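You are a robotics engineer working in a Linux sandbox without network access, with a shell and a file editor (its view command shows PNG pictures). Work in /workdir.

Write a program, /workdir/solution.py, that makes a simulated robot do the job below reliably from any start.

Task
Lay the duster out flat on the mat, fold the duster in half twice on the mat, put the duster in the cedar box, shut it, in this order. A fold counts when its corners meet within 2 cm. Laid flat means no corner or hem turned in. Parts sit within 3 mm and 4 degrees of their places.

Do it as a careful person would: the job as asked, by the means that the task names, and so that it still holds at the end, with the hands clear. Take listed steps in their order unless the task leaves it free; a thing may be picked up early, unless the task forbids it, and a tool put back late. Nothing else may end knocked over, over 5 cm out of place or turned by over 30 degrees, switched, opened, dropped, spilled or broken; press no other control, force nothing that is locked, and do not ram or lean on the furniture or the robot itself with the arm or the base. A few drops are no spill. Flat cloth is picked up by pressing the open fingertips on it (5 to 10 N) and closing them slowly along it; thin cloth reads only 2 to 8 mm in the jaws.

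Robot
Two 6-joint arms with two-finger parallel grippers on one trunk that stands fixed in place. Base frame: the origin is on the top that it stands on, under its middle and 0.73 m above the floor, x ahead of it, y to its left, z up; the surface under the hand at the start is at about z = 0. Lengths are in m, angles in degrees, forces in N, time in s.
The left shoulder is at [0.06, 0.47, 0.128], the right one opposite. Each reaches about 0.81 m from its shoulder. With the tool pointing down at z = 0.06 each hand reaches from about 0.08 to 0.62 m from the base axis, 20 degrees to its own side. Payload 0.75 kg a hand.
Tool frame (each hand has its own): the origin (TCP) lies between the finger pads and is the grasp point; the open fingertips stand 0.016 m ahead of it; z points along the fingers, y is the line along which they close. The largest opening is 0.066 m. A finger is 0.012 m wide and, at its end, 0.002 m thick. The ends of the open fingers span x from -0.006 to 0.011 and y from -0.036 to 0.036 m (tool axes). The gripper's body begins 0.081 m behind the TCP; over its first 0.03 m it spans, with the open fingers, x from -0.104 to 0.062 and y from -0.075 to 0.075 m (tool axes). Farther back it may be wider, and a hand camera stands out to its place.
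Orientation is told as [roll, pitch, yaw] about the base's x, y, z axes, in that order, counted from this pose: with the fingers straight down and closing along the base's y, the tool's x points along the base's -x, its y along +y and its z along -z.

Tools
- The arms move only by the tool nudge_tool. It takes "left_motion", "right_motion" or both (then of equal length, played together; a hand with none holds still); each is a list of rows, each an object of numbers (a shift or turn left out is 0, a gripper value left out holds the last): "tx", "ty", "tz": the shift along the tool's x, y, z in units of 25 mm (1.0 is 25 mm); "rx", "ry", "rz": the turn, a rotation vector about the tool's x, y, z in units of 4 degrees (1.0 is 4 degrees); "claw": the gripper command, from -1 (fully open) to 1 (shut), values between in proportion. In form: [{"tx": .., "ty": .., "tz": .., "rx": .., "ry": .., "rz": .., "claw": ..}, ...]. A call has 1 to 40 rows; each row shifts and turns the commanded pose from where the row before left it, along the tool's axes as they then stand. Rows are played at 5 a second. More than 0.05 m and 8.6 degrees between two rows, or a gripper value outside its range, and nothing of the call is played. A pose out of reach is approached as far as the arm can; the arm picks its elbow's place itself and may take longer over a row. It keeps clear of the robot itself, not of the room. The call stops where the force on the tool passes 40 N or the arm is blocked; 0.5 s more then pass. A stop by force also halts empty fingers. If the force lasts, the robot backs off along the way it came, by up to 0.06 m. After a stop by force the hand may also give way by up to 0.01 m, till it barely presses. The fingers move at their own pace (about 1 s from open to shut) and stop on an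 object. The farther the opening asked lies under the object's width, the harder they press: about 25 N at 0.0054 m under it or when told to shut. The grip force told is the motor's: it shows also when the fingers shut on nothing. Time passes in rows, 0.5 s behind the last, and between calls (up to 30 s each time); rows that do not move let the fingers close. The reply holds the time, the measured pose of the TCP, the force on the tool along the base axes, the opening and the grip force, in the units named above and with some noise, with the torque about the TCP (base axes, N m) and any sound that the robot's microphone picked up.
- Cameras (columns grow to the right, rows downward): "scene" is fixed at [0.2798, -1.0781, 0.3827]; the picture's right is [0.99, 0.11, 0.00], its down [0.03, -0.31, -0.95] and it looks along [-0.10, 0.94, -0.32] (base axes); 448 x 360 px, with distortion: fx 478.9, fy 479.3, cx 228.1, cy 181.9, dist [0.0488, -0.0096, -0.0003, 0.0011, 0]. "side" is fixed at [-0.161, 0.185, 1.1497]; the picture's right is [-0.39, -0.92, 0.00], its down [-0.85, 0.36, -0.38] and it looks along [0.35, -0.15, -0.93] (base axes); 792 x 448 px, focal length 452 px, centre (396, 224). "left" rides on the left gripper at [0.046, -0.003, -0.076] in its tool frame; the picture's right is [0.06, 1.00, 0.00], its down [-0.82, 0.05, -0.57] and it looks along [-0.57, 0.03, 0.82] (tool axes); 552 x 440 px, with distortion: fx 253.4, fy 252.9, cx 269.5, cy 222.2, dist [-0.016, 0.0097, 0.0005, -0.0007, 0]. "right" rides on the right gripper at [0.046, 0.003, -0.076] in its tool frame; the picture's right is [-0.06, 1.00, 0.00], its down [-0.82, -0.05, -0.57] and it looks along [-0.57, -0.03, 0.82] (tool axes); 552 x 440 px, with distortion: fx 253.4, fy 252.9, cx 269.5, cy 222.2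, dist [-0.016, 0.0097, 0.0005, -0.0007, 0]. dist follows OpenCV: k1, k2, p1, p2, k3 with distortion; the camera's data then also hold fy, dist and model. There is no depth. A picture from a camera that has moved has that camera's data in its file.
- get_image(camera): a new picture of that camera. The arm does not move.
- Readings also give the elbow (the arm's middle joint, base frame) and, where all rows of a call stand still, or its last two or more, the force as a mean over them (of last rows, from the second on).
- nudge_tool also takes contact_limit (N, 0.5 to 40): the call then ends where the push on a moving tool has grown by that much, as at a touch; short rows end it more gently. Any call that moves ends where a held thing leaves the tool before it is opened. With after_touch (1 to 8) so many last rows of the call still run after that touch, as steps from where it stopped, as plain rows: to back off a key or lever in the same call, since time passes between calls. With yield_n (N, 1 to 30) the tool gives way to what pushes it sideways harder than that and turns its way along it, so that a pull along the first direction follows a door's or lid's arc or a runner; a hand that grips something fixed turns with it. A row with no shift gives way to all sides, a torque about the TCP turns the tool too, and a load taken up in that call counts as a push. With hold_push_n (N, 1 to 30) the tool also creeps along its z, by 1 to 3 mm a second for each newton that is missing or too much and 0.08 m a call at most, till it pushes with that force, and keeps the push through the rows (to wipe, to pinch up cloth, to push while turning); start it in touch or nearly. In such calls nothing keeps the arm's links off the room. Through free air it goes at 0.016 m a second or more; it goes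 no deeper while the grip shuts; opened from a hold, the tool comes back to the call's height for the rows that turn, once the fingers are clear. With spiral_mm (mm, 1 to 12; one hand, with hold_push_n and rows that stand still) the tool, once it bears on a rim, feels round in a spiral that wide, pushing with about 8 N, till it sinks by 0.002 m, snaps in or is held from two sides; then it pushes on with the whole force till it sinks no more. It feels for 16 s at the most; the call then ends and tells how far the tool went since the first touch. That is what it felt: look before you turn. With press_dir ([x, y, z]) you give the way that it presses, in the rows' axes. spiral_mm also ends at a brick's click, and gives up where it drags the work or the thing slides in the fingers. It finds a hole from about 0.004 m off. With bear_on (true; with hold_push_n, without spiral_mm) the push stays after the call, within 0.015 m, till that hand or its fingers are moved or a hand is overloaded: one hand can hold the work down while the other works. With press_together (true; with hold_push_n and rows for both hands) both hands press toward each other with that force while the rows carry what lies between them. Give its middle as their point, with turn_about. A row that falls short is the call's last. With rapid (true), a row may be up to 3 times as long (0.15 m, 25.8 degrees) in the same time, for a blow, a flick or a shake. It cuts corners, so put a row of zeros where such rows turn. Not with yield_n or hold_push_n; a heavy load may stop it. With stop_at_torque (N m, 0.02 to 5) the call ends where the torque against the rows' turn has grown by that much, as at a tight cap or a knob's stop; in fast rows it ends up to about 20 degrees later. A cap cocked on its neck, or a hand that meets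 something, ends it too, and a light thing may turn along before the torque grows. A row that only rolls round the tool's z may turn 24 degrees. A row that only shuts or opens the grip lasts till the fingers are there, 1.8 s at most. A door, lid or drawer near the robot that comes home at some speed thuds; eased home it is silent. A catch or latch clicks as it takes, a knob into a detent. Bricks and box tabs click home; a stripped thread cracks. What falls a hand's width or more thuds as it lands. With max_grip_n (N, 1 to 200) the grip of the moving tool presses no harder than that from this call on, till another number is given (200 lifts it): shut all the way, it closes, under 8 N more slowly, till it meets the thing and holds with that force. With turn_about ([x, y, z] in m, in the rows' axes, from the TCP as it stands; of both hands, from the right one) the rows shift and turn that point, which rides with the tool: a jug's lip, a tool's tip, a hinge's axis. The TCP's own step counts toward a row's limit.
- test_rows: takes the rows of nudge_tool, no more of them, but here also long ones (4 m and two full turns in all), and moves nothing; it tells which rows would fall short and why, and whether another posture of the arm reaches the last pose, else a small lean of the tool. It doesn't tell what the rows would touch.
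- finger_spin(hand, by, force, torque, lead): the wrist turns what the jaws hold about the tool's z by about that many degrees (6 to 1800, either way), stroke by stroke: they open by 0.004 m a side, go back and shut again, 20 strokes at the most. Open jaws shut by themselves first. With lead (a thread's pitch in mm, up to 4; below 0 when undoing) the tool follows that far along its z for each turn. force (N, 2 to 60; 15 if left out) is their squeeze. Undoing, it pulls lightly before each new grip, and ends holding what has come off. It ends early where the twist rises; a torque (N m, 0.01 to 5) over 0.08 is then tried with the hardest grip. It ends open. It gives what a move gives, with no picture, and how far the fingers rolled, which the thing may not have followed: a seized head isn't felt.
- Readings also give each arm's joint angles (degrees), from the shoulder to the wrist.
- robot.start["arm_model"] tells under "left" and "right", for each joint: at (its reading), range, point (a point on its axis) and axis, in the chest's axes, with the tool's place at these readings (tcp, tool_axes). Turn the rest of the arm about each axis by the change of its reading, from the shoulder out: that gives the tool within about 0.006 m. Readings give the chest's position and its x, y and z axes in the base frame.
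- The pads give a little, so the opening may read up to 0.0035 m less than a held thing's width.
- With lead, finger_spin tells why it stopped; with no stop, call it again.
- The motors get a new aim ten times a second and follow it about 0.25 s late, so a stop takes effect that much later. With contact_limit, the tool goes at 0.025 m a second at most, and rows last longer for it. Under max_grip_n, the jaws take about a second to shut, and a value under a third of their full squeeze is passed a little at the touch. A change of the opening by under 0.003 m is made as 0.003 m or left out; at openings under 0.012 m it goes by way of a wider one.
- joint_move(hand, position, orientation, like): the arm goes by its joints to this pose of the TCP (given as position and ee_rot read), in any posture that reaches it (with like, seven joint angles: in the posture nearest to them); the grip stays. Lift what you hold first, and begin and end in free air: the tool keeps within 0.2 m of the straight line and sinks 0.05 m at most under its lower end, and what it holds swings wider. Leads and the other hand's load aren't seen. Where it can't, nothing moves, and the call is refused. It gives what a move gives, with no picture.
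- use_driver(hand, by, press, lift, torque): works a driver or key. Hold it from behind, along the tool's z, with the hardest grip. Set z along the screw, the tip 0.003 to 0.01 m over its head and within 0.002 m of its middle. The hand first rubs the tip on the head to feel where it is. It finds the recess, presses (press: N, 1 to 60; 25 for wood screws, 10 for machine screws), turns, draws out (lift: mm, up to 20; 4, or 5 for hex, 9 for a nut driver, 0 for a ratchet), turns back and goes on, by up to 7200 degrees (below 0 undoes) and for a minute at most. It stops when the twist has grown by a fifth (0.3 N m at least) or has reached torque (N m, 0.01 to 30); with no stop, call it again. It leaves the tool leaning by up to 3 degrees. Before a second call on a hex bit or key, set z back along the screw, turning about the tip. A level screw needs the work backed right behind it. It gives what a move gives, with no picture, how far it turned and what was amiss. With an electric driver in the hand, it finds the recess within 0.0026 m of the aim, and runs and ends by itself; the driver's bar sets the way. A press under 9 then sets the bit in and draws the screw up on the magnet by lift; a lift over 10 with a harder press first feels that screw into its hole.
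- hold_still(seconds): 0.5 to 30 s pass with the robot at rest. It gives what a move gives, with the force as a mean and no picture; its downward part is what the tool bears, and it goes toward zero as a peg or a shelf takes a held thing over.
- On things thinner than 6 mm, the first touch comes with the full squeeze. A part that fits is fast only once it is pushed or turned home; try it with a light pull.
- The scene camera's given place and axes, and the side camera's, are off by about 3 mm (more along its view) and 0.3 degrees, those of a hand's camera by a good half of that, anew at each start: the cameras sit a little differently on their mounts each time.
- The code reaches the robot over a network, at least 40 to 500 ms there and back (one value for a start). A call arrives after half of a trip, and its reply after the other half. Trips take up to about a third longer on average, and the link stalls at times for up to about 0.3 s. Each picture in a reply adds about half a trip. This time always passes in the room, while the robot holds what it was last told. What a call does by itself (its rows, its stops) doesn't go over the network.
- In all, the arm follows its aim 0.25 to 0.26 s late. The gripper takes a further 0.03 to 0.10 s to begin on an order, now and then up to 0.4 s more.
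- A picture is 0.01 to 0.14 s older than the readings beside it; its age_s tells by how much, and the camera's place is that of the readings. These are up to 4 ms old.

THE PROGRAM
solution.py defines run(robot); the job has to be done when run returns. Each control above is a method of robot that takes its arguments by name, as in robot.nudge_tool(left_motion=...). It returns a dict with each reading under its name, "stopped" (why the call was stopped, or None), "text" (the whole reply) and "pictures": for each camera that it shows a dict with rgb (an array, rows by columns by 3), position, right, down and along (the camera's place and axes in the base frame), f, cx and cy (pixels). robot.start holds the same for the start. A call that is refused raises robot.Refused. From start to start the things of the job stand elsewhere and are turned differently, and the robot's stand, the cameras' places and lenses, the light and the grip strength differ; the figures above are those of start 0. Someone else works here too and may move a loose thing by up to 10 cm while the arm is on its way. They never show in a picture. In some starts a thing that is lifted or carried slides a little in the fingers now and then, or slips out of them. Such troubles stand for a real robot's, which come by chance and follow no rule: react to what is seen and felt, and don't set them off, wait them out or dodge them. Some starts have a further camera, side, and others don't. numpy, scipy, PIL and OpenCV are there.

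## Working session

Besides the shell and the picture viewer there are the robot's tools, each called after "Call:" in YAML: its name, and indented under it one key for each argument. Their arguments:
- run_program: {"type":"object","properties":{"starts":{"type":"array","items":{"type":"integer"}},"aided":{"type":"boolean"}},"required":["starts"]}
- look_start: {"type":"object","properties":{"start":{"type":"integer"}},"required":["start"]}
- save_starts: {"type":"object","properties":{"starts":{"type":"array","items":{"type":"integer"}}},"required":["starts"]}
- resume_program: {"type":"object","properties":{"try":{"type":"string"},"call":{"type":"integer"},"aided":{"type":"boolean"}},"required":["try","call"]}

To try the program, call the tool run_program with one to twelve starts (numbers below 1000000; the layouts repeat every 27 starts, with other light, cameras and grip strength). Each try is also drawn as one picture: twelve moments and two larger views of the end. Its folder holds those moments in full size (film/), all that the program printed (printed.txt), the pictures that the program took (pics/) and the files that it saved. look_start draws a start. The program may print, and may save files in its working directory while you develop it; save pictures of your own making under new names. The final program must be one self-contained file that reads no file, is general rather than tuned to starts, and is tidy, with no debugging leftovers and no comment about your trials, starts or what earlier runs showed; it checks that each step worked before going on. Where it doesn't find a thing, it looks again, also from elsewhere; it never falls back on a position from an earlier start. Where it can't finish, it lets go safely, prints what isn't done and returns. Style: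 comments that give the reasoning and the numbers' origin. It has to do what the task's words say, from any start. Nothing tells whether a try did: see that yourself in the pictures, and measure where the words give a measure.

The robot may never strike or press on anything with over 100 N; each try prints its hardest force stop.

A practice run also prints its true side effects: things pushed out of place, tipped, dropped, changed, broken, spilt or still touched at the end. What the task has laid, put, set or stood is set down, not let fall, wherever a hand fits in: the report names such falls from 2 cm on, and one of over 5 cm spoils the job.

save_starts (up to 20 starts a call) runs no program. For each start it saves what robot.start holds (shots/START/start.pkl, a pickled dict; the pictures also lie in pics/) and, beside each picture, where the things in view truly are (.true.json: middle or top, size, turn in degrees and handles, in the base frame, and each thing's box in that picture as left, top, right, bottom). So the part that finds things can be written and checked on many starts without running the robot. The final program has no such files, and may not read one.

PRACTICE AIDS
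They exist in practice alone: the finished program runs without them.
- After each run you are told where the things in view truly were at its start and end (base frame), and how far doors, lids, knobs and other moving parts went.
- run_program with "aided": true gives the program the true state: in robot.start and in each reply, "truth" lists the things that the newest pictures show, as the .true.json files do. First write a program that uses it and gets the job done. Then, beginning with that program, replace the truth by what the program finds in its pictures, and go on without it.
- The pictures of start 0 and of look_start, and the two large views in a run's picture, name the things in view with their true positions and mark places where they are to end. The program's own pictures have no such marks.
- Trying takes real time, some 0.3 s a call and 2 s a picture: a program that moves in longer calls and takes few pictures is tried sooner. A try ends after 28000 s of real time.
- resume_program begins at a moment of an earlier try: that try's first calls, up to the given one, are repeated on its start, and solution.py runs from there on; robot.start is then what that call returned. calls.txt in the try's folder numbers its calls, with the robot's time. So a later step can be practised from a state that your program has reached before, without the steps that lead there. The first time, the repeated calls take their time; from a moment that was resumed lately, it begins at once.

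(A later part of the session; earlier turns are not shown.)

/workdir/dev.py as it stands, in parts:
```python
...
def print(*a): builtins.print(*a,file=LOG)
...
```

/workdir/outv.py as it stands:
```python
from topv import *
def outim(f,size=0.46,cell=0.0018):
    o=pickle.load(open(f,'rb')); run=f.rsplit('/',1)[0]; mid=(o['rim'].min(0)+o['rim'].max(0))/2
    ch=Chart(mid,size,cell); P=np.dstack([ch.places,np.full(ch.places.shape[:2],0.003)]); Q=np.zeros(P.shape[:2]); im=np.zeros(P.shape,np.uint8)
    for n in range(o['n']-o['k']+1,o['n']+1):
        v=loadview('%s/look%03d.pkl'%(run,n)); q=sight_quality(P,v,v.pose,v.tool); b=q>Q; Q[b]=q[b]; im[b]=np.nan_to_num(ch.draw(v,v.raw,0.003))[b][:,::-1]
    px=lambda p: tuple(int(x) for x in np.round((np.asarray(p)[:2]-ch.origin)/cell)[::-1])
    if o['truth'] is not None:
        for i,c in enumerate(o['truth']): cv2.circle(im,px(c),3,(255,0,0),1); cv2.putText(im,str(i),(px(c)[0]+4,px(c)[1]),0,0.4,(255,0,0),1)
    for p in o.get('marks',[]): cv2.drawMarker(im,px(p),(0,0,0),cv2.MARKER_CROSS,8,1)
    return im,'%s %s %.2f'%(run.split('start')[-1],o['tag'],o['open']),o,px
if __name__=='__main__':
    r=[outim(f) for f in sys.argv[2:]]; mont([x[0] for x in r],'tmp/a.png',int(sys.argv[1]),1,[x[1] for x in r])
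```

```bash
cd /workdir; cat src/70_flat.py devh.py; echo ------; cat exp.py; cat build.py rep.sh
```

```text
# ---------------------------------------------------------------- laying the duster out

class Lay:
    """A plan: pinch, lift until the cloth hangs free, then lower it along a line so that it trails."""

    def __init__(self, grips, bite, hang, start, end, turn, lean=None):
        self.grips, self.bite, self.end = grips, bite, end
        grips = {arm: grip.shut(bite) for arm, grip in grips.items()}
        self.turned = {arm: Grip(grip.spot, grip.R, spin("z", turn)[:2, :2] @ grip.slide)
                       for arm, grip in grips.items()}
        here = np.mean([grip.spot for grip in grips.values()], axis=0)
        top = hang + 0.025
        self.up = [carried(grips, here, 0.05)]
        self.up += [carried(grips, here + (start - here) * share, 0.05 + (top - 0.05) * min(1, 1.5 * share),
                            turn * share, lean if share > 0.5 else None) for share in (0.2, 0.4, 0.6, 0.8, 1.0)]
        # The way is longer than the drop.  What is to spare drags the hem just after it has
        # touched, so that it points backward before the rest comes down on it.
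        spare = max(0.0, norm(end - start) - top)
        heights = vec(top - 0.03, top - 0.06, np.linspace(top - 0.06, 0.035, 4)[1:], 0.012)
        ways = top - heights + spare * vec(0.2, 0.7, 0.8, 0.9, 1.0, 1.0)
        self.down = [carried(grips, start + (end - start) * way / ways[-1], height, turn, lean)
                     for way, height in zip(ways, heights)]

    def stages(self):
        return approach(self.grips) + [{arm: grip.pose(0.005) for arm, grip in self.grips.items()}] + self.up + self.down

    def carry(self, rig, speed):
        """True if the cloth stayed in all hands until it lay."""
        if not pinch(rig, self.grips, self.bite):
            return False
        if rig.follow(self.up, speed=0.16) or not holding(self.grips):
            return False
        rig.play(hold(self.grips, 3))       # the swing dies down
        if rig.follow(self.down[:-1], speed=speed, **({"rapid": True} if speed > 0.24 else {})):
            return False
        return not rig.follow(self.down[-1:], speed=0.1) and holding(self.grips)


def corner_spot(outline, index, inset, aside=0.0):
    """A spot this far inside a corner of the rim, and the direction that leads in."""
    corner = outline.rim[index]
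    near = outline.chart.places[outline.mask]
    inward = unit(near[np.linalg.norm(near - corner, axis=1) < 0.07].mean(0) - corner)
    return corner + inset * inward + aside * across(inward), inward


def lays_by_a_corner(rig, outline, place):
    """One hand hangs the cloth by a corner: the corner across from it then trails."""
    angles = outline.angles(0.07)
    corners = sorted(outline.corners(), key=lambda i: angles[i] + 300 * norm(outline.rim[i] - place))
    for index in corners:
        spot, inward = corner_spot(outline, index, 0.042)
        for arm in sorted(rig.arms, key=lambda arm: norm(spot - arm.shoulder[:2])):
            way = vec(0, -np.sign(arm.shoulder[1]))
            line = place + vec(0.04, 0)
            turn = wrap(bearing(way) - bearing(-inward))
            for grip in grips_at(arm, spot, across(inward)):
                yield lambda: Lay({arm: grip}, 0.056, 0.35, line - 0.29 * way, line + 0.14 * way, turn)


def two_handed(rig, ends, place, hang, bite, trailing=None):
    """Plans for two pinches given as (spot, closing, slide); 'trailing' points into the cloth."""
    options = []
    for left, right in (ends, ends[::-1]):
        turn = wrap(90 - bearing(left[0] - right[0]))
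        outward = trailing is None or heading(bearing(trailing) + turn)[0] < 0
        if abs(turn) < 115:
            options.append((abs(turn) + 60 * outward, left, right, turn, outward))
    for _, left, right, turn, outward in sorted(options, key=lambda option: option[0]):
        start, end = (place + vec(x, 0) for x in ((-0.10, 0.20) if outward else (0.24, 0.011 - SIDE / 2)))
        for left_grip in grips_at(rig.left, *left):
            for right_grip in grips_at(rig.right, *right):
                yield lambda: Lay({rig.left: left_grip, rig.right: right_grip}, bite, hang, start, end, turn, 0)


def lays_by_a_hem(rig, outline, place, first, last):
    """Both hands take a hem by its ends and close along it."""
    run = outline.stretch_of_rim(first, last)
    along = unit(run[-1] - run[0])
    bite, ends = 0.044, []
    for points, way in ((run, along), (run[::-1], -along)):
        # Both fingertips have to land on the cloth, also where the corner is pointed.
        for steps in range(14, 32):
            closing = unit(points[steps + 11] - points[steps - 11])
            spot = points[steps] + 0.012 * across(closing) * np.sign(way @ along)
            if outline.inside([spot + closing * bite / 2, spot - closing * bite / 2]).min() > 0.0055:
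                break
        ends.append((spot, closing, way))
    return two_handed(rig, ends, place, 0.245, bite, across(along))


def lays_by_both_ends(rig, outline, place):
    """Both hands take the points farthest apart, which leaves the two other corners hanging.

    One pinch sits beside the line between them, so that those corners do not cover each other.
    """
    gaps = np.linalg.norm(outline.rim[:, None] - outline.rim, axis=2)
    tips = sorted(np.unravel_index(gaps.argmax(), gaps.shape), key=lambda i: outline.angles(0.05)[i])
    along = unit(outline.rim[tips[1]] - outline.rim[tips[0]])
    narrow = corner_spot(outline, tips[0], 0.04)[0]
    for aside in (0.028, -0.028, 0.018, -0.018, 0.0):
        broad = corner_spot(outline, tips[1], 0.035 + abs(aside), aside)[0]
        if outline.inside([broad + across(along) * side for side in (0.022, -0.022)]).min() > 0.004:
            break
    ends = [(spot, across(along), (0, 0)) for spot in (narrow, broad)]
    return two_handed(rig, ends, place, 0.225, 0.05)


def first_feasible(rig, plans):
    for make in plans:
        try:
            plan = make()
        except Trouble:
            continue
        if rig.allows(plan.stages()):
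            return plan
    return None
import os, pickle, builtins, time
np.set_printoptions(precision=4,suppress=True,linewidth=200)
LOG=open('log.txt','a',buffering=1)
def log(*a): builtins.print(*a,file=LOG)
START=int(os.getcwd().split('start')[-1].split('_')[0])
class Spy:
    """wraps the robot: logs every call and keeps pictures"""
    def __init__(s,robot): s.r=robot; s.start=robot.start; s.Refused=robot.Refused; s.n=0; s.calls=0; s.truth={t['name']:t for t in robot.start.get('truth',[])}; s.last=robot.start; s.rig=None; s.cal=None; s.tag=''
    def __getattr__(s,name):
        def call(**kw):
            r=getattr(s.r,name)(**kw); s.calls+=1
            for t in r.get('truth',[]): s.truth[t['name']]=t
            if name=='get_image':
                s.n+=1
                pickle.dump(dict(cam=kw['camera'],pic=r['pictures'][kw['camera']],read={k:v for k,v in s.last.items() if k not in('pictures','truth')},truth=dict(s.truth),tag=s.tag,
                    errors={a.name:a.errors for a in s.rig.arms},mat=s.cal.mat if s.cal else None),open('look%03d.pkl'%s.n,'wb'))
                d=s.truth.get('duster'); log(' #%d look %d %s'%(s.calls,s.n,kw['camera']),s.tag,(d['own_corners'],d['lies_open'],d['top_z']) if d else '')
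            elif 'left_position' in r:
                s.last=r
                for h in('left','right'):
                    if h+'_motion' in kw or kw.get('hand')==h:
                        log(' #%d t%.1f'%(s.calls,r['t']),h[0],len(kw.get(h+'_motion',[])),r[h+'_position'],r[h+'_ee_rot'],'F',r.get(h+'_mean force',r[h+'_ft_force']),'w',r[h+'_width'],r[h+'_finger_force'],{k:v for k,v in kw.items() if 'motion' not in k} or '',(r['stopped'] or '')[:110],[l[:150] for l in r['text'].split('\n') if 'short' in l or 'sound' in l or 'heard' in l] or '')
            return r
        return call
    def mine(s,P):
        return (np.asarray(P,float)-[0.158,-0.131,0])@(spin('z',wrap(bearing(s.cal.mat[:3,0]),90))).T+s.cal.mat[:3,3]
    def corners(s): return s.mine(s.truth['duster']['own_corners'])
    def centre(s): return s.mine(s.truth['duster']['centre'])
def TP(x,y,z,yaw,lean=0): return tip_pose(vec(x,y,z),attitude(yaw,lean))
def boot(robot):
    spy=Spy(robot); rig=Rig(spy); cal=Calibration(rig); spy.rig=rig; spy.cal=cal; L,R=rig.left,rig.right
    for T in [TP(0.24,-0.22,0.24,20,-25),TP(0.20,-0.16,0.2,110,-10),TP(0.27,-0.12,0.08,60,10),TP(0.2,-0.2,0.1,-20,0),TP(0.2,-0.3,0.16,50,20)]:
        rig.move({R:T}); log('cal',cal.add(rig.look(R)))
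    rig.move({R:TP(0.3,-0.36,0.2,20,-15),L:TP(0.3,0.2,0.24,-90,-10)})
    for T in [None,TP(0.18,0.18,0.2,-80,15),TP(0.22,0.02,0.12,-140,0),TP(0.2,0.0,0.08,-70,15),TP(0.22,0.02,0.13,0,-10)]:
        if T is not None: rig.move({L:T})
        log('cal',cal.add(rig.look(L)))
    log('misses',cal.misses,'mat',cal.mat[:2,3]); 
    for a in rig.arms: log(a.name,np.round(np.degrees(a.errors[:6]),1),np.round(a.errors[6:12]*1000,1))
    rig.move({L:TP(0.3,0.25,0.2,-60,0)})
    pickle.dump(({a.name:a.errors for a in rig.arms},cal.mat,robot.start['arm_model']),open('/workdir/tmp/boot%d.pkl'%START,'wb'))
    return spy,rig,cal
def reboot(robot):
    errors,mat,model=pickle.load(open('/workdir/tmp/boot%d.pkl'%START,'rb'))
    st=dict(robot.start)
    if 'left_position' not in st: st.update(robot.hold_still(seconds=0.5))
    st['arm_model']=model
    spy=Spy(robot); spy.start=st; spy.last=st; rig=Rig(spy); cal=Calibration(rig); cal.mat=mat; spy.rig=rig; spy.cal=cal
    for a in rig.arms: a.errors=errors[a.name]
    return spy,rig,cal
def roll_of(arm): return np.degrees(np.arcsin(arm.pose[2,1]))
def shot(spy,cam='scene',tag=''):
    spy.tag=tag; spy.get_image(camera=cam); spy.tag=''
def gaps(spy):
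    c=spy.corners(); d=lambda i,j: np.round((c[i]-c[j])*1000).tolist()
    log('GAPS 0-1',d(0,1),'3-2',d(3,2),'0-3',d(0,3),'1-2',d(1,2),'top',spy.truth['duster']['top_z'])
def run(robot):
    import traceback
    try: main(robot)
    except Exception: log('CRASH',traceback.format_exc())
def mark(spy,pts):
    f='out%03d.pkl'%spy.lastout; o=pickle.load(open(f,'rb')); o['marks']=pts; pickle.dump(o,open(f,'wb'))
def best_view(arm,view,wanted):
    wanted=wanted[::max(1,len(wanted)//300)]; mid=wanted.mean(0); mount=inverse(view.tool)@view.pose; opts=[]
    for yaw in (0,45,90):
        for lean in (-28,-10,10):
            for dx in (-0.12,-0.06,0,0.06,0.12):
                for dy in (-0.12,-0.06,0,0.06,0.12):
                  for z in (0.22,0.30):
                    T=tip_pose(vec(mid[0]+dx,mid[1]+dy,z),attitude(yaw,lean))
                    if T[0,3]<0.17: continue
                    q=sight_quality(wanted,view,T@mount,T)
                    opts.append(((q>0).mean()+0.3*q.mean()-0.1*norm(T[:3,3]-arm.pose[:3,3])-0.03*norm(rotvec_of(T[:3,:3].T@arm.pose[:3,:3])),T))
    for sc,T in sorted(opts,key=lambda o:-o[0]):
        if arm.reaches(T): return T
def outline(spy,rig,guess,tag=''):
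    L,R=rig.arms; o=Outline(guess,lambda p:p[...,1]>0.085); t0=time.process_time()
    wanted=o.points[np.linalg.norm(o.chart.places-guess[:2],axis=2)<0.19]
    for i in range(5):
        rig.move({R:best_view(R,spy.lastview,wanted)},speed=0.24,opening=0.066); spy.tag='%s.%d'%(tag,i); v=rig.look(R); o.add(v); wanted=o.unseen()
        if len(wanted)==0: break
    o.close(); log('OUTLINE',tag,i+1,'views open %.2f'%o.openness,'cpu %.1f'%(time.process_time()-t0)); spy.tag=''
    pickle.dump(dict(rim=o.rim,truth=spy.corners() if 'duster' in spy.truth else None,tag=tag,n=spy.n,k=i+1,open=o.openness,topen=spy.truth.get('duster',{}).get('lies_open')),open('out%03d.pkl'%spy.n,'wb'))
    spy.lastout=spy.n
    return o
def back(rig):
    L,R=rig.arms
    rig.move({L:TP(0.25,0.25,0.2,-60,0),R:R.toward(vec(0.27,-0.27,0.2),attitude(45,0))},speed=0.24,opening=0.066)
def sides(spy):
    c=spy.corners(); log('SIDES',[int(1000*norm(c[i]-c[(i+1)%4])) for i in range(4)],'diag',int(1000*norm(c[0]-c[2])),int(1000*norm(c[1]-c[3])),np.round(c*1000).astype(int).tolist())
------
def main(robot):
    spy,rig,cal=reboot(robot); L,R=rig.left,rig.right; place=cal.mat[:2,3]+[0.06,0]
    def state():
        shot(spy); sides(spy); c=spy.corners()[:,:2]; miss=c[0]+c[2]-c[1]; d=unit(c[1]-miss)
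        return (miss+c[3])/2,d,min(norm(c[3]-c[0]),norm(c[3]-c[2]))>0.258
    p,d,ok=state()
    rig.move({R:R.toward(vec(0.3,-0.35,0.2),attitude(45,0))})
    # R1: ridge along the diagonal
    g=next(grips_at(L,p+d*0.035,across(d))); pinch(rig,{L:g},0.044); state()
    rig.move({L:L.toward(vec(g.spot+d*0.01,0.05),g.R)}); state()
    rig.move({L:L.toward(vec(g.spot,0.012),g.R)}); smooth_and_let_go(rig,{L:g},0.044); p,d,ok=state()
    if ok: return
    # R2: pleat across the diagonal, lift, trail
    g=next(grips_at(L,p+d*0.055,d)); pinch(rig,{L:g},0.04); state()
    rig.move({L:L.toward(vec(g.spot,0.075),g.R)}); state()
    rig.move({L:[L.toward(vec(g.spot-d*0.03,0.075),g.R),L.toward(vec(g.spot+d*0.02,0.025),g.R),L.toward(vec(g.spot+d*0.04,0.012),g.R)]},speed=0.08); state()
    smooth_and_let_go(rig,{L:g},0.044); p,d,ok=state()
import sys,glob
def lib(upto='99'): return '\n\n'.join(open(f).read() for f in sorted(glob.glob('/workdir/src/[0-9]*.py')) if f.split('/')[-1][:2]<=upto)
if __name__=='__main__':
    s=lib(sys.argv[1] if len(sys.argv)>1 else '99')
    for f in sys.argv[2:]: s+='\n\n'+open(f).read()
    open('/workdir/solution.py','w').write(s); compile(s,'solution.py','exec')
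#!/bin/bash
# rep.sh RUN cols : log digest + outline sheet
for d in $(ls -d runs/$1_start* | sort -V); do echo ${d#*_start}: $(grep -E "^ACT|^HEMS|^NOTE|^GAPS" $d/log.txt | cut -c1-90 | sed 's/np.float64//g'); grep -A12 CRASH $d/log.txt | tail -4; done
python3 - $1 ${2:-6} <<'P'
import sys
from outv import *
cols=int(sys.argv[2]); ims=[];labs=[]
for d in sorted(glob.glob('runs/%s_start*'%sys.argv[1]),key=lambda d:int(d.split('start')[-1])):
    fs=sorted(glob.glob(d+'/out*.pkl'))
    r=[outim(f,0.47,0.47*cols/1590) for f in fs]
    ims+=[x[0] for x in r]; labs+=[x[1] for x in r]
    while len(ims)%cols: ims.append(ims[-1]*0); labs.append('')
mont(ims,'tmp/a.png',cols,1,labs)
P
```

```bash
cd /workdir; sed -n '/^def main/,$p' runs/030_start0/solution.py; echo -----; cat old_devh.py | sed -n '1,200p'; echo ----; sed -n '/^def main/,$p' runs/028_start0/solution.py;  sed -n '/^def main/,$p' runs/026_start0/solution.py
```

```text
def main(robot):
    spy,rig,cal=boot(robot); L,R=rig.left,rig.right
    spy.lastview=cal.sights[0][0]; place=cal.mat[:2,3]+[0.06,0]
    guess=vec(0.3,-0.45); last=None
    for rnd in range(5):
        o=outline(spy,rig,guess,'%d%s'%(rnd,last or '')); plan=None
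        hems=o.hems(); log('HEMS',[(round(d,1),int(norm(o.rim[a]-o.rim[b])*1000)) for d,a,b in hems[:4]])
        if o.openness>0.95: break
        if rnd and last!='corner':
            for d,a,b in hems:
                if d<4: plan=first_feasible(rig,lays_by_a_hem(rig,o,place,a,b)); kind='hem'
                if plan: break
        if plan is None and rnd and last!='ends': plan=first_feasible(rig,lays_by_both_ends(rig,o,place)); kind='ends'
        if plan is None: plan=first_feasible(rig,lays_by_a_corner(rig,o,place)); kind='corner'
        mark(spy,[g.spot for g in plan.grips.values()])
        ok=plan.carry(rig,0.4 if kind=='hem' else 0.22); log('ACT',kind,ok,[a.width for a in plan.grips],'call',spy.calls)
        if ok and kind=='hem': smooth_and_let_go(rig,plan.turned,plan.bite)
        else: let_go(rig,list(plan.grips))
        last=kind if ok else None
        guess=place if ok else o.middle
        rig.move({L:TP(0.25,0.25,0.2,-60,0),R:R.toward(vec(0.27,-0.27,0.2),attitude(45,0))},speed=0.24,opening=0.066)
    else: outline(spy,rig,guess,'%d%s'%(5,last or ''))
-----
import os, pickle, builtins, time
np.set_printoptions(precision=4,suppress=True,linewidth=200)
LOG=open('log.txt','a',buffering=1)
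def log(*a): builtins.print(*a,file=LOG)
START=int(os.getcwd().split('start')[-1].split('_')[0])
class Spy:
    """wraps the robot: logs every call and keeps pictures"""
    def __init__(s,robot): s.r=robot; s.start=robot.start; s.Refused=robot.Refused; s.n=0; s.calls=0; s.truth={t['name']:t for t in robot.start.get('truth',[])}; s.last=robot.start; s.rig=None; s.cal=None; s.tag=''
    def __getattr__(s,name):
        def call(**kw):
            r=getattr(s.r,name)(**kw); s.calls+=1
            for t in r.get('truth',[]): s.truth[t['name']]=t
            if name=='get_image':
                s.n+=1
                pickle.dump(dict(cam=kw['camera'],pic=r['pictures'][kw['camera']],read={k:v for k,v in s.last.items() if k not in('pictures','truth')},truth=dict(s.truth),tag=s.tag,
                    errors={a.name:a.errors for a in s.rig.arms},mat=s.cal.mat if s.cal else None),open('look%03d.pkl'%s.n,'wb'))
                d=s.truth.get('duster'); log(' #%d look %d %s'%(s.calls,s.n,kw['camera']),s.tag,(d['own_corners'],d['lies_open'],d['top_z']) if d else '')
            elif 'left_position' in r:
                s.last=r
                for h in('left','right'):
                    if h+'_motion' in kw or kw.get('hand')==h:
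                        log(' #%d t%.1f'%(s.calls,r['t']),h[0],len(kw.get(h+'_motion',[])),r[h+'_position'],r[h+'_ee_rot'],'F',r.get(h+'_mean force',r[h+'_ft_force']),'w',r[h+'_width'],r[h+'_finger_force'],{k:v for k,v in kw.items() if 'motion' not in k} or '',(r['stopped'] or '')[:110],[l[:150] for l in r['text'].split('\n') if 'short' in l or 'sound' in l or 'heard' in l] or '')
            return r
        return call
    def mine(s,P):
        return (np.asarray(P,float)-[0.158,-0.131,0])@(spin('z',wrap(bearing(s.cal.mat[:3,0]),90))).T+s.cal.mat[:3,3]
    def corners(s): return s.mine(s.truth['duster']['own_corners'])
    def centre(s): return s.mine(s.truth['duster']['centre'])
def TP(x,y,z,yaw,lean=0): return tip_pose(vec(x,y,z),attitude(yaw,lean))
def boot(robot):
    spy=Spy(robot); rig=Rig(spy); cal=Calibration(rig); spy.rig=rig; spy.cal=cal; L,R=rig.left,rig.right
    for T in [TP(0.24,-0.22,0.24,20,-25),TP(0.20,-0.16,0.2,110,-10),TP(0.27,-0.12,0.08,60,10),TP(0.2,-0.2,0.1,-20,0),TP(0.2,-0.3,0.16,50,20)]:
        rig.move({R:T}); log('cal',cal.add(rig.look(R)))
    rig.move({R:TP(0.3,-0.36,0.2,20,-15),L:TP(0.3,0.2,0.24,-90,-10)})
    for T in [None,TP(0.18,0.18,0.2,-80,15),TP(0.22,0.02,0.12,-140,0),TP(0.2,0.0,0.08,-70,15),TP(0.22,0.02,0.13,0,-10)]:
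        if T is not None: rig.move({L:T})
        log('cal',cal.add(rig.look(L)))
    log('misses',cal.misses,'mat',cal.mat[:2,3]); 
    for a in rig.arms: log(a.name,np.round(np.degrees(a.errors[:6]),1),np.round(a.errors[6:12]*1000,1))
    rig.move({L:TP(0.3,0.25,0.2,-60,0)})
    pickle.dump(({a.name:a.errors for a in rig.arms},cal.mat,robot.start['arm_model']),open('/workdir/tmp/boot%d.pkl'%START,'wb'))
    return spy,rig,cal
def reboot(robot):
    errors,mat,model=pickle.load(open('/workdir/tmp/boot%d.pkl'%START,'rb'))
    st=dict(robot.start)
    if 'left_position' not in st: st.update(robot.hold_still(seconds=0.5))
    st['arm_model']=model
    spy=Spy(robot); spy.start=st; spy.last=st; rig=Rig(spy); cal=Calibration(rig); cal.mat=mat; spy.rig=rig; spy.cal=cal
    for a in rig.arms: a.errors=errors[a.name]
    return spy,rig,cal
def roll_of(arm): return np.degrees(np.arcsin(arm.pose[2,1]))
def tip_at(arm,xy,z,R): return tip_pose(vec(xy[:2],z),R)
def pinch(rig,spots,w=0.06,push=7,n=10,hover=0.025,grip=None,depth=None,high=0.07,wait=3):
    """spots {arm:(xy,R)}"""
    T=lambda a,z: tip_pose(vec(spots[a][0][:2],z),spots[a][1])
    rig.move({a:[tilted(a,vec(spots[a][0][:2],max(high,0.6*a.tip[2])),spots[a][1]),T(a,hover)] for a in spots},opening=w); rig.settle({a:T(a,hover) for a in spots},tries=1,within=0.002)
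    rig.move({a:shifted(a.aim,-UP*(a.tip[2]+(depth or 0.002))) for a in spots},speed=0.04)
    pre={a:(a.tip-vec(spots[a][0][:2],0),roll_of(a),a.force[2]) for a in spots}
    kw=dict(max_grip_n=grip) if grip else {}
    if depth is None: kw['hold_push_n']=push
    st=rig.play({a:[(None,w)]*wait+[(None,x) for x in np.linspace(w,0,n+1)[1:]]+[(None,0)]*2 for a in spots},**kw)
    for _ in range(3):
        if st: st=rig.play({a:[(None,x) for x in np.linspace(a.width,0,2+int(a.width/w*n))[1:]]+[(None,0)]*2 for a in spots},**kw)
    for a in spots: log('PINCH',a.name,'w',w,'push',push,'depth',depth,'touch',np.round(pre[a][0]*1000,1),round(pre[a][1],2),'Fz',pre[a][2],'shut',np.round((a.tip-vec(spots[a][0][:2],0))*1000,1),round(roll_of(a),2),'Fz',a.force[2],'width',a.width)
def lift(rig,arms,h=0.04):
    rig.move({a:tilted(a,tip_of(a.aim)+UP*h,a.aim[:3,:3]) for a in arms},speed=0.06); log('LIFT width',[a.width for a in arms]); return all(a.width>0.0008 for a in arms)
def shot(spy,cam='scene',tag=''):
    spy.tag=tag; spy.get_image(camera=cam); spy.tag=''
def spread(rig,arms,w=0.05,push=4,n=6):
    rig.move({a:shifted(a.aim,-UP*(a.tip[2]-0.001)) for a in arms},speed=0.04)
    rig.play({a:[(None,0)]*2+[(None,x) for x in np.linspace(0.006,w,n)]+[(None,w)]*2 for a in arms},hold_push_n=push)
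    log('SPREAD',[(np.round(a.tip*1000,1),a.force[2]) for a in arms])
def park(spy,rig):
    L,R=rig.arms
    rig.move({a:tilted(a,tip_of(a.aim)+UP*0.06*(a.tip[2]<0.1),a.aim[:3,:3]) for a in rig.arms})
    rig.move({L:TP(0.25,0.2,0.2,-60,0),R:TP(0.28,-0.17,0.25,0,-20)},opening=0.066); rig.look(R)
def tilted(arm,point,R):
    """lean outward till reachable"""
    out=unit((point-arm.shoulder)[:2])
    for lean in range(0,61,5):
        T=tip_pose(point,rotation(-vec(across(out),0)*np.radians(lean))@R)
        if arm.reaches(T): return T
    raise Trouble('no reach %s'%point)
def path(rig,ways,speed=0.1,**kw):
    return rig.move({a:[w[a] for w in ways] for a in ways[0]},speed=speed,**kw)
def stretch(rig,spots,by=0.025,push=4,w=0.0,n=8):
    """spots {arm:(xy,R,dir)}"""
    T=lambda a,z: tip_pose(vec(spots[a][0][:2],z),spots[a][1])
    rig.move({a:[tilted(a,vec(spots[a][0][:2],max(0.07,0.6*a.tip[2])),spots[a][1]),T(a,0.025)] for a in spots},opening=w); rig.settle({a:T(a,0.025) for a in spots},tries=1,within=0.002)
    rig.move({a:shifted(a.aim,-UP*(a.tip[2]+0.0)) for a in spots},speed=0.04)
    t0={a:a.tip for a in spots}
    rig.play({a:[(None,None)]*2+[(shifted(a.aim,vec(spots[a][2],0)*by*(i+1)/n),None) for i in range(n)] for a in spots},hold_push_n=push)
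    for a in spots: log('STRETCH',a.name,np.round(t0[a]*1000,1),np.round((a.tip-t0[a])*1000,1),a.force)
    rig.move({a:tilted(a,tip_of(a.aim)+UP*0.06,a.aim[:3,:3]) for a in spots})
def overview(spy,rig):
    L,R=rig.arms
    rig.move({L:TP(0.25,0.2,0.2,-60,0),R:TP(0.25,-0.15,0.25,0,-30)},opening=0.066); rig.look(R)
def test(spy,arm,poses):
    try: rows=arm.rows([(p,None) for p in poses])[0]
    except Trouble: return 'ik'
    r=spy.r.test_rows(**{arm.name+'_motion':rows})
    return r['text']
def press(rig,spots,w,push=6,hover=0.03,high=0.07):
    T=lambda a,z: tip_pose(vec(spots[a][0][:2],z),spots[a][1])
    rig.move({a:[tilted(a,vec(spots[a][0][:2],max(high,0.6*a.tip[2])),spots[a][1]),T(a,hover)] for a in spots},opening=w); rig.settle({a:T(a,hover) for a in spots},tries=1,within=0.002)
    rig.play({a:[(shifted(a.aim,-UP*(a.tip[2]-0.014)*k),None) for k in (0.4,0.8,1)]+[(None,None)]*3 for a in spots})
    f0={a:a.force[2] for a in spots}
    corner={a:0.001+0.008*np.sqrt(1-spots[a][1][2,2]**2) for a in spots}
    rig.play({a:[(shifted(a.aim,vec((spots[a][0][:2]-a.tip[:2])*0.8,-(a.tip[2]-corner[a]+0.0005))*k),None) for k in (0.6,1)]+[(None,None)]*3 for a in spots})
    for i in range(6):
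        log('PRESS',[(np.round((a.tip-vec(spots[a][0][:2],0))*1000,1).tolist(),round(float(a.force[2]-f0[a]),1),round(float(roll_of(a)),1)) for a in spots])
        todo={a:[(shifted(a.aim,-UP*np.clip((push-a.force[2]+f0[a])/3000,0,0.002)),None)]+[(None,None)]*3 for a in spots if push-a.force[2]+f0[a]>1.5}
        if not todo: break
        rig.play({a:todo.get(a,[(None,None)]*4) for a in spots})
def close(rig,inward,w,n=10):
    """inward {arm: unit xy vector (or zero)}"""
    aims={a:a.aim for a in inward}
    for _ in range(5):
        now=min(w,max(a.width for a in inward)); ws=list(np.linspace(now,0,2+int(now/w*(n-1)))[1:])+[0,0]
        st=rig.play({a:[(shifted(aims[a],vec(inward[a],0)*(w-max(x-0.003,0.003))/2),x) for x in ws] for a in inward})
        if not st: break
    log('CLOSE',[(np.round(a.tip*1000,1).tolist(),float(a.force[2]),a.width,round(float(roll_of(a)),1)) for a in inward])
def gaps(spy):
    c=spy.corners(); d=lambda i,j: np.round((c[i]-c[j])*1000).tolist()
    log('GAPS 0-1',d(0,1),'3-2',d(3,2),'0-3',d(0,3),'1-2',d(1,2),'top',spy.truth['duster']['top_z'])
def pair(rig,c,z,ang,half,lean=0):
    L,R=rig.arms; u=heading(ang)
    return {L:tilted(L,vec(c+half*u,z+0.002),attitude(ang+180,lean)),R:tilted(R,vec(c-half*u,z),attitude(ang,lean))}
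def layover(spy,rig,end,ang,half,d,lean=0,speed=0.12,shots=True):
    path(rig,[pair(rig,end-d*0.14,0.115,ang,half,lean),pair(rig,end-d*0.10,0.095,ang,half,lean)],speed=speed)
    if shots: shot(spy)
    path(rig,[pair(rig,end-d*0.05,0.06,ang,half,lean),pair(rig,end,0.012,ang,half,lean)],speed=speed)
    rig.jaws(rig.arms,0.03,4)
    if shots: shot(spy)
    path(rig,[pair(rig,end+d*0.005,0.06,ang,half+0.01,lean)],speed=0.08)
def best_view(arm,view,wanted):
    wanted=wanted[::max(1,len(wanted)//300)]; mid=wanted.mean(0); mount=inverse(view.tool)@view.pose; opts=[]
    for yaw in (0,45,90):
        for lean in (-28,-10):
            for dx in (-0.12,-0.06,0,0.06,0.12):
                for dy in (-0.12,-0.06,0,0.06,0.12):
                    T=tip_pose(vec(mid[0]+dx,mid[1]+dy,0.30),attitude(yaw,lean))
                    if T[0,3]<0.17: continue
                    q=sight_quality(wanted,view,T@mount,T)
                    opts.append(((q>0).mean()+0.3*q.mean()-0.1*norm(T[:3,3]-arm.pose[:3,3])-0.03*norm(rotvec_of(T[:3,:3].T@arm.pose[:3,:3])),T))
    for sc,T in sorted(opts,key=lambda o:-o[0]):
        if arm.reaches(T): return T
def outline(spy,rig,guess,tag=''):
    L,R=rig.arms; o=Outline(guess,lambda p:p[...,1]>0.085); t0=time.process_time()
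    wanted=o.points[np.linalg.norm(o.chart.places-guess[:2],axis=2)<0.19]
    for i in range(5):
        rig.move({R:best_view(R,spy.lastview,wanted)},speed=0.24,opening=0.066); spy.tag='%s.%d'%(tag,i); v=rig.look(R); o.add(v); wanted=o.unseen()
        if len(wanted)==0: break
    o.close(); log('OUTLINE',tag,i+1,'views open %.2f'%o.openness,'cpu %.1f'%(time.process_time()-t0)); spy.tag=''
    pickle.dump(dict(rim=o.rim,truth=spy.corners() if 'duster' in spy.truth else None,tag=tag,n=spy.n,k=i+1,open=o.openness,topen=spy.truth.get('duster',{}).get('lies_open')),open('out%03d.pkl'%spy.n,'wb'))
    return o
----
```

```bash
cd /workdir; cat outv.py topv.py last.sh crop.py off.py mont.py; ./rep.sh 030 6
```

```text
from topv import *
def outim(f,size=0.46,cell=0.0018):
    o=pickle.load(open(f,'rb')); run=f.rsplit('/',1)[0]; mid=(o['rim'].min(0)+o['rim'].max(0))/2
    ch=Chart(mid,size,cell); P=np.dstack([ch.places,np.full(ch.places.shape[:2],0.003)]); Q=np.zeros(P.shape[:2]); im=np.zeros(P.shape,np.uint8)
    for n in range(o['n']-o['k']+1,o['n']+1):
        v=loadview('%s/look%03d.pkl'%(run,n)); q=sight_quality(P,v,v.pose,v.tool); b=q>Q; Q[b]=q[b]; im[b]=np.nan_to_num(ch.draw(v,v.raw,0.003))[b][:,::-1]
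    px=lambda p: tuple(int(x) for x in np.round((np.asarray(p)[:2]-ch.origin)/cell)[::-1])
    if o['truth'] is not None:
        for i,c in enumerate(o['truth']): cv2.circle(im,px(c),3,(255,0,0),1); cv2.putText(im,str(i),(px(c)[0]+4,px(c)[1]),0,0.4,(255,0,0),1)
    for p in o.get('marks',[]): cv2.drawMarker(im,px(p),(0,0,0),cv2.MARKER_CROSS,8,1)
    return im,'%s %s %.2f'%(run.split('start')[-1],o['tag'],o['open']),o,px
if __name__=='__main__':
    r=[outim(f) for f in sys.argv[2:]]; mont([x[0] for x in r],'tmp/a.png',int(sys.argv[1]),1,[x[1] for x in r])
from off import *
from mont import mont
def loadview(f):
    d=pickle.load(open(f,'rb'))
    run=f.rsplit('/',1)[0]; s=int(run.split('start')[-1])
    st=dict(d['read'])
    if 'arm_model' not in st: st['arm_model']=MODEL(s)
    for k in('chest position','chest axes'):
        if k not in st: st[k]=START(s)[k]
    arm=None
    if d['cam'] in('left','right'):
        arm=Arm(d['cam'],st); arm.errors=d['errors'][d['cam']]
    v=View(d['pic'],arm); v.raw=d['pic']['rgb']; v.d=d
    return v
_c={}
def START(s):
    if s not in _c: _c[s]=pickle.load(open('shots/%d/start.pkl'%(s if s<40 else s%27),'rb'))
    return _c[s]
def MODEL(s): return START(s)['arm_model']
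def mine(d,P):
    m=d['mat']; return (np.asarray(P,float)-[0.158,-0.131,0])@(spin('z',wrap(bearing(m[:3,0]),90))).T+m[:3,3]
def top(v,mid,size=0.45,cell=0.0012,h=0.005):
    ch=Chart(mid,size,cell); im=np.nan_to_num(ch.draw(v,v.raw,h)).astype(np.uint8)[...,::-1].copy()
    d=v.d['truth'].get('duster')
    if d:
        for i,c in enumerate(mine(v.d,d['own_corners'])):
            p=v.on_level(v.project(c[None]),h)[0]; q=((p[:2]-ch.origin)/cell).astype(int)
            cv2.circle(im,(int(q[1]),int(q[0])),4,(255,0,0),1); cv2.putText(im,str(i),(int(q[1])+5,int(q[0])),0,0.4,(255,0,0),1)
    return im
if __name__=='__main__':
    ims=[];labs=[]
    for f in sys.argv[2:]:
        v=loadview(f); c=mine(v.d,v.d['truth']['duster']['own_corners']).mean(0)
        ims.append(top(v,c,0.42,0.0016)); labs.append(f.split('/')[1]+f[-7:-4]+' %.2f'%v.d['truth']['duster']['lies_open'])
    mont(ims,'tmp/a.png',int(sys.argv[1]),1,labs)
#!/bin/bash
d=$(ls -d runs/* | tail -1); echo $d; grep -E "${4:-^[A-Z]|look|stopped|short}" $d/log.txt | cut -c1-200; ./show.sh $d ${1:-5} ${2:-0.7} ${3:-.}
import sys,cv2
from mont import mont
x0,y0,x1,y1=map(int,sys.argv[1].split(',')); sc=float(sys.argv[2]); cols=int(sys.argv[3])
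mont([cv2.imread(f)[y0:y1,x0:x1] for f in sys.argv[4:]],'tmp/a.png',cols,sc,[f[-14:] for f in sys.argv[4:]])
# offline access to the library
import build, pickle, glob, sys, time, warnings, json
exec(build.lib(),globals())
np.set_printoptions(precision=4,suppress=True,linewidth=180)
class FakeRobot:
    def __init__(s,start): s.start=start
import sys, cv2, numpy as np
def mont(files, out, cols=3, scale=1.0, labels=None):
    ims=[]
    for i,f in enumerate(files):
        im=cv2.imread(f) if isinstance(f,str) else f.copy()
        if im is None: im=np.zeros((100,100,3),np.uint8)
        if scale!=1: im=cv2.resize(im,None,fx=scale,fy=scale,interpolation=cv2.INTER_AREA if scale<1 else cv2.INTER_CUBIC)
        lab=labels[i] if labels else (f[-28:] if isinstance(f,str) else str(i))
        cv2.putText(im,str(lab),(4,14),0,0.45,(0,255,255),1)
        ims.append(im)
    H=max(i.shape[0] for i in ims);W=max(i.shape[1] for i in ims)
    rows=(len(ims)+cols-1)//cols
    M=np.zeros((rows*H,cols*W,3),np.uint8)
    for i,im in enumerate(ims):
        r,c=divmod(i,cols);M[r*H:r*H+im.shape[0],c*W:c*W+im.shape[1]]=im
    cv2.imwrite(out,M)
if __name__=='__main__':
    mont(sys.argv[4:],sys.argv[1],int(sys.argv[2]),float(sys.argv[3]))
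0: HEMS [(5.6, 194), (6.0, 211), (6.9, 162)] ACT corner True [0.0029] call 33 HEMS [(4.2, 248), (4.8, 229), (5.5, 182)] ACT ends True [0.0018, 0.0026] call 51 HEMS [(1.1, 269), (3.6, 235)] ACT hem True [0.0016, 0.0029] call 69 HEMS [(0.8, 273), (1.8, 265), (2.4, 246), (3.6, 242)]
  File "solution.py", line 767, in pinch
    if not rig.play({arm: [(shifted(aims[arm], vec(grip.slide, 0) * way), opening)
           ~~~~~~~~^^^^^^^^^^^^^^^^^^^^^^^^^^^^^^^^^^^^^^^^^^^^^^^^^^^^^^^^^^^^^^^
                           for way, opening in zip(closed, openings)] for arm, grip in grips.items()}):
1: HEMS [(7.5, 169)] ACT corner True [0.0026] call 34 HEMS [(2.8, 247), (3.8, 246), (4.4, 220), (6.3, 184)] ACT ends True [0.003, 0.0027] call 51 HEMS [(2.5, 259), (2.6, 256)] ACT hem True [0.0022, 0.0023] call 69 HEMS [(1.3, 274), (2.9, 253), (4.2, 222), (5.1, 202)] ACT hem True [0.002, 0.003] call 91 HEMS [(1.0, 273), (1.9, 253), (2.0, 253), (2.4, 270)]
2: HEMS [(3.6, 236), (6.0, 191)] ACT corner True [0.0023] call 33 HEMS [(3.5, 225), (5.6, 176)] ACT ends True [0.0029, 0.0029] call 52 HEMS [(3.2, 229), (3.8, 226)] ACT hem True [0.0017, 0.0029] call 70 HEMS [(2.0, 253), (2.4, 244), (3.6, 270), (4.7, 186)] ACT hem True [0.002, 0.0017] call 90 HEMS [(0.7, 263), (0.9, 260), (4.3, 271), (4.3, 208)]
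3: HEMS [(5.7, 219)] ACT corner True [0.002] call 34 HEMS [(4.5, 219), (5.2, 212), (5.7, 263), (6.1, 174)] ACT ends True [0.0024, 0.002] call 53 HEMS [(3.1, 228), (3.7, 242), (4.5, 252)] ACT hem True [0.0024, 0.0024] call 71 HEMS [(1.0, 270), (2.8, 228), (3.4, 206), (4.2, 266)] ACT hem True [0.0016, 0.0028] call 98 HEMS [(0.9, 271), (1.1, 268), (2.7, 236), (2.8, 273)]
4: HEMS [] ACT corner True [0.002] call 34 HEMS [] ACT ends True [0.0099, 0.002] call 52 HEMS [(1.6, 271), (3.5, 228), (3.8, 221)] ACT hem True [0.0031, 0.0037] call 71 HEMS [(0.8, 272), (2.8, 256), (4.1, 254)] ACT hem True [0.0031, 0.0024] call 91 HEMS [(0.9, 271), (1.7, 269), (3.9, 282)] ACT hem False [0.0, 0.0024] call 107
    ~~~~~~~~^^^^^^^^^^^^^^^^^^^^^^^^^^^^^^^^^^^^^^^^^^^^^^^^^^^^^^^^^^^^^^^
  File "solution.py", line 272, in move
    steps = [inverse(way[leg]) @ way[leg + 1] for way in ways.values()]
             ~~~~~~~~~~~~~~~~~~^~~~~~~~~~~~~~
5: HEMS [(6.5, 201)] ACT corner True [0.0026] call 34 HEMS [(2.8, 216), (3.1, 241)] ACT ends True [0.0019, 0.0022] call 53 HEMS [(1.4, 273), (2.4, 247), (3.9, 211)] ACT hem True [0.0022, 0.0024] call 71 HEMS [(1.8, 260), (2.1, 256)] ACT hem True [0.0026, 0.0024] call 92 HEMS [(1.3, 260), (1.5, 253), (1.8, 263)] ACT hem True [0.0031, 0.0029] call 114
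```

View /workdir/tmp/a.png

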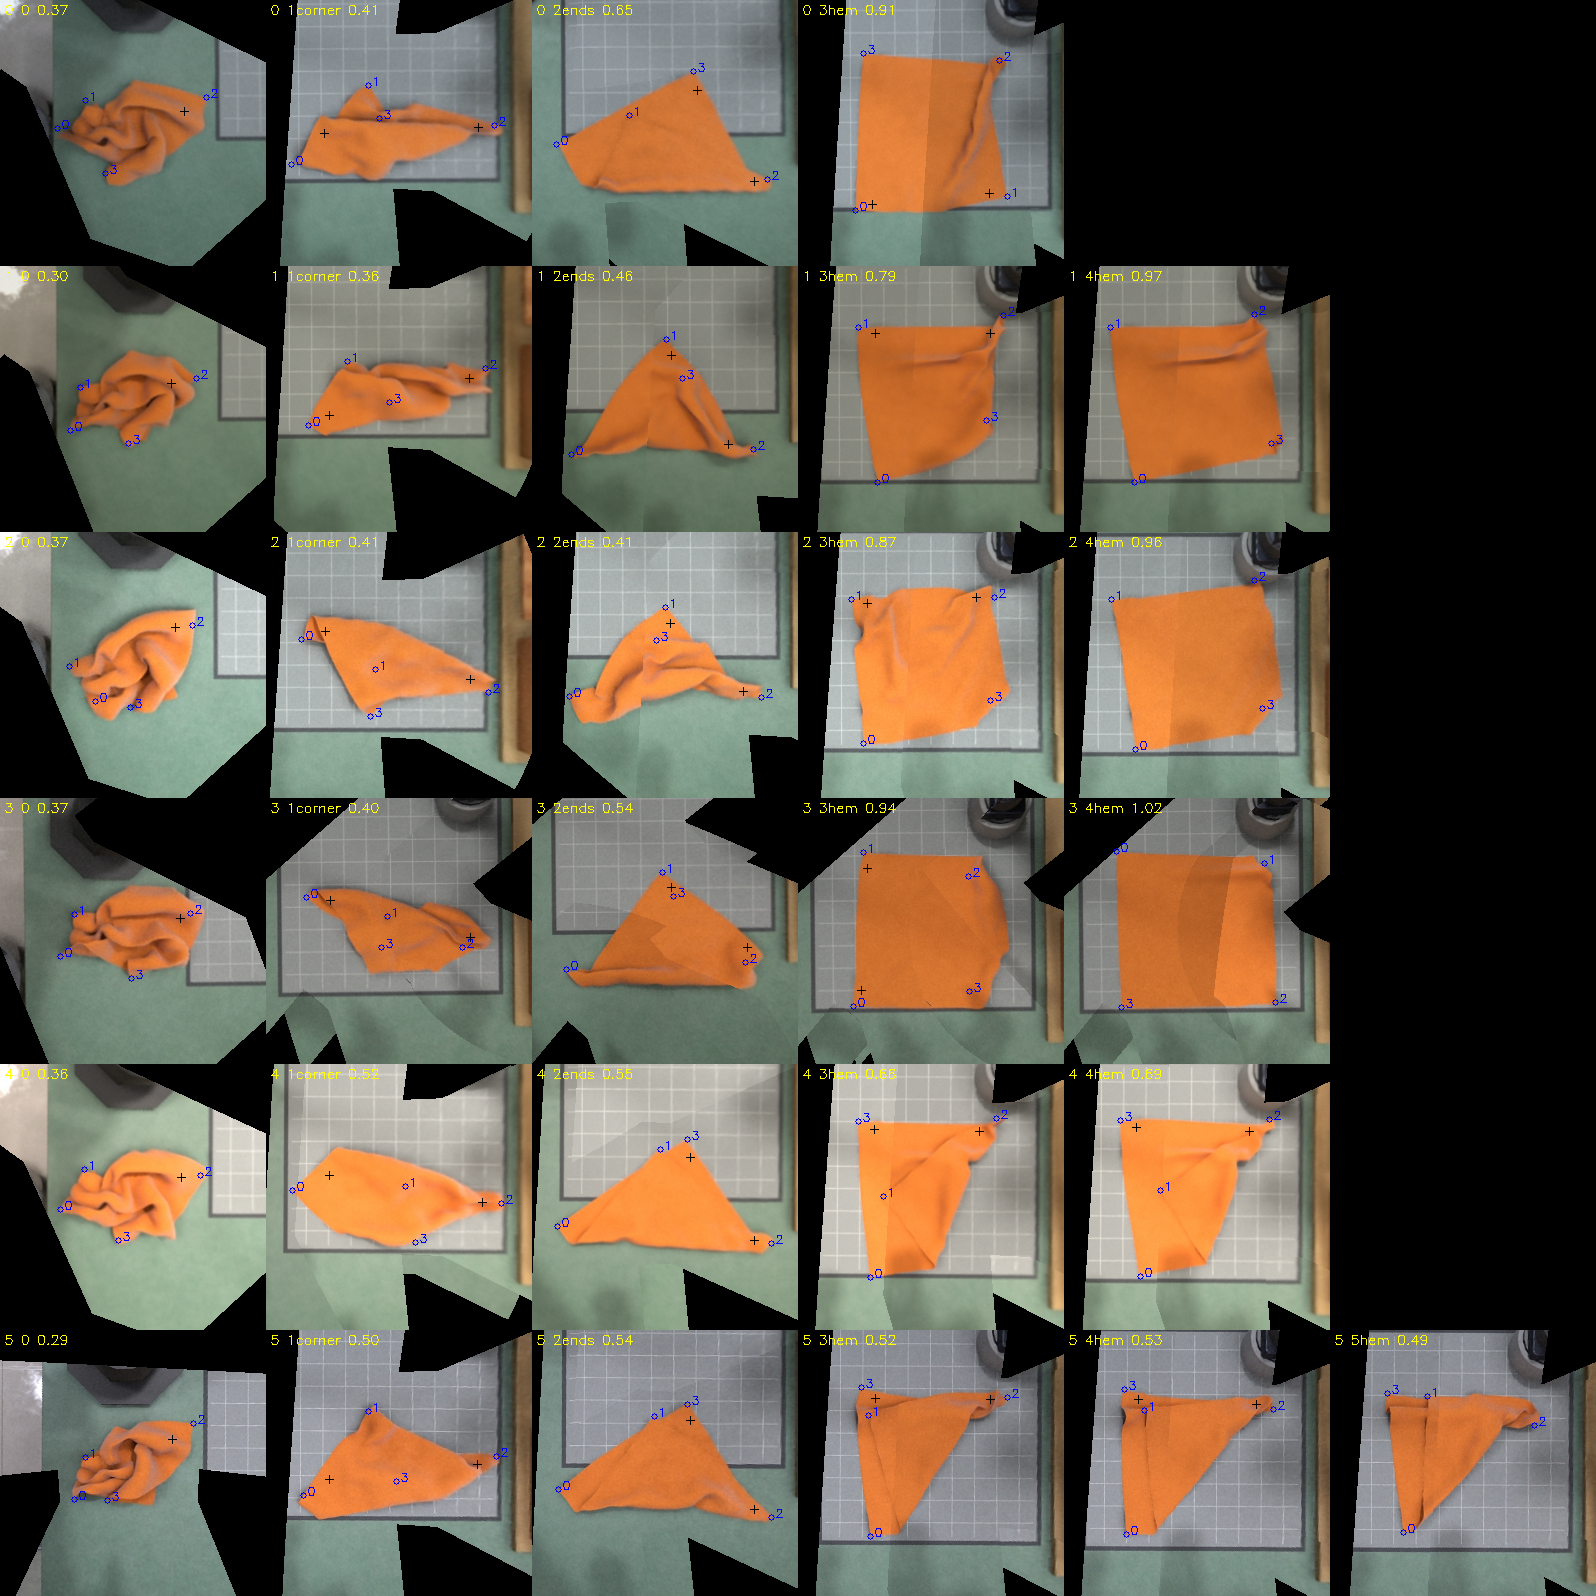

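```bash
cd /workdir; for r in 026 028; do echo "== $r"; awk '/^def run\(/{c++} c>=1' runs/${r}_start0/solution.py | tail -32; done; python3 - <<'P'
import json
d=json.load(open('/workdir/shots/0/pics/000_side.true.json')) if False else None
import glob
f=sorted(glob.glob('/workdir/shots/0/**/*.true.json',recursive=True)); print(f)
for x in f:
    if 'side' in x: print(json.dumps(json.load(open(x)))[:3500])
P
```

```text
== 026
def run(robot):
    spy,rig,cal=reboot(robot); L,R=rig.left,rig.right
    shot(spy); c=spy.corners()
    pL=(c[2][:2]+c[3][:2])/2+[0,-0.02]; pR=(c[1][:2]+c[0][:2])/2+[0,0.02]
    press(rig,{L:(pL,attitude(-90,0)),R:(pR,attitude(90,0))},0.044); close(rig,{L:vec(0,0),R:vec(0,0)},0.044); assert min(L.width,R.width)>0.001; shot(spy)
    def both(x,z): return {L:tilted(L,vec(x,pL[1],z+0.002),attitude(-90,0)),R:tilted(R,vec(x,pR[1],z),attitude(90,0))}
    path(rig,[both(0.21,0.06),both(0.13,0.155)],speed=0.1); shot(spy)
    path(rig,[both(0.16,0.115),both(0.20,0.095)],speed=0.12); shot(spy)
    path(rig,[both(0.25,0.06),both(0.30,0.012)],speed=0.12); shot(spy)
    rig.jaws([L,R],0.03,4); shot(spy)
    path(rig,[both(0.305,0.06)],speed=0.08); shot(spy)
    overview(spy,rig); gaps(spy)
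== 028
def run(robot):
    spy,rig,cal=reboot(robot); L,R=rig.left,rig.right
    shot(spy); c=spy.corners()
    pL=(c[2][:2]+c[3][:2])/2+[0,-0.022]; pR=(c[1][:2]+c[0][:2])/2+[0,0.022]
    press(rig,{L:(pL,attitude(-90,0)),R:(pR,attitude(90,0))},0.044); close(rig,{L:vec(0,0),R:vec(0,0)},0.044); assert min(L.width,R.width)>0.001
    c0=(pL+pR)/2; half=norm(pL-pR)/2; end=vec(0.222,-0.17); d=vec(0,-1); st=end-d*0.17
    path(rig,[pair(rig,c0,0.08,90,half),pair(rig,c0,0.155,95,half)]+[pair(rig,c0+(st-c0)*k,0.16,95+85*k,half) for k in np.linspace(0,1,7)[1:]],speed=0.12); shot(spy)
    layover(spy,rig,end,180,half,d)
    rig.move({L:TP(0.2,0.1,0.2,-60,0),R:TP(0.3,-0.25,0.2,90,0)},opening=0.066); shot(spy); gaps(spy)
    c=spy.corners(); hem=c[:,1].mean(); c0=vec(c[:,0].mean(),hem-0.064); half=0.046
    press(rig,{L:(c0+[0,half],attitude(-90,38)),R:(c0-[0,half],attitude(90,38))},0.048); close(rig,{L:vec(0,0),R:vec(0,0)},0.048); shot(spy); assert min(L.width,R.width)>0.001
    end=vec(0.31,c0[1]); d=vec(1,0); st=end-d*0.17
    path(rig,[pair(rig,c0,0.06,90,half,38),pair(rig,st,0.155,90,half,38)],speed=0.1); shot(spy)
    layover(spy,rig,end,90,half,d,38)
    overview(spy,rig); gaps(spy)
['/workdir/shots/0/pics/000_left.true.json', '/workdir/shots/0/pics/000_right.true.json', '/workdir/shots/0/pics/000_scene.true.json', '/workdir/shots/0/pics/000_side.true.json']
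{"time_s": 0.0, "things": [{"name": "duster", "centre": [0.336, -0.489, 0.015], "corners": [[0.25, -0.477, 0.001], [0.339, -0.611, 0.025], [0.422, -0.476, 0.002], [0.284, -0.347, 0.003]], "top_z": 0.054, "own_corners": [[0.339, -0.611, 0.025], [0.289, -0.561, 0.018], [0.284, -0.347, 0.003], [0.419, -0.525, 0.023]], "lies_open": 0.36, "box": [504, 114, 578, 175]}, {"name": "mat", "top": [0.158, -0.131, 0.0], "size": [0.4, 0.4], "yaw": 90.0}, {"name": "duster box", "top": [0.288, 0.204, 0.017], "size": [0.176, 0.176], "yaw": -180.0}, {"name": "cedar lid", "centre": [0.04, 0.225, 0.027], "size": [0.194, 0.194, 0.032], "yaw": -79.0, "tilt": 0, "foot_top_z": [0.011, 0.043], "box": [296, 280, 404, 392]}, {"name": "cedar box", "centre": [0.288, 0.204, 0.035], "size": [0.194, 0.194, 0.048], "yaw": -90.0, "tilt": 0, "foot_top_z": [0.011, 0.059], "box": [273, 193, 371, 290]}, {"name": "cedar box job board", "centre": [0.183, 0.204, 0.006], "size": [0.24, 0.45, 0.011], "yaw": -90.0, "tilt": 0, "foot_top_z": [0.0, 0.011], "box": [267, 191, 415, 383]}]}
```

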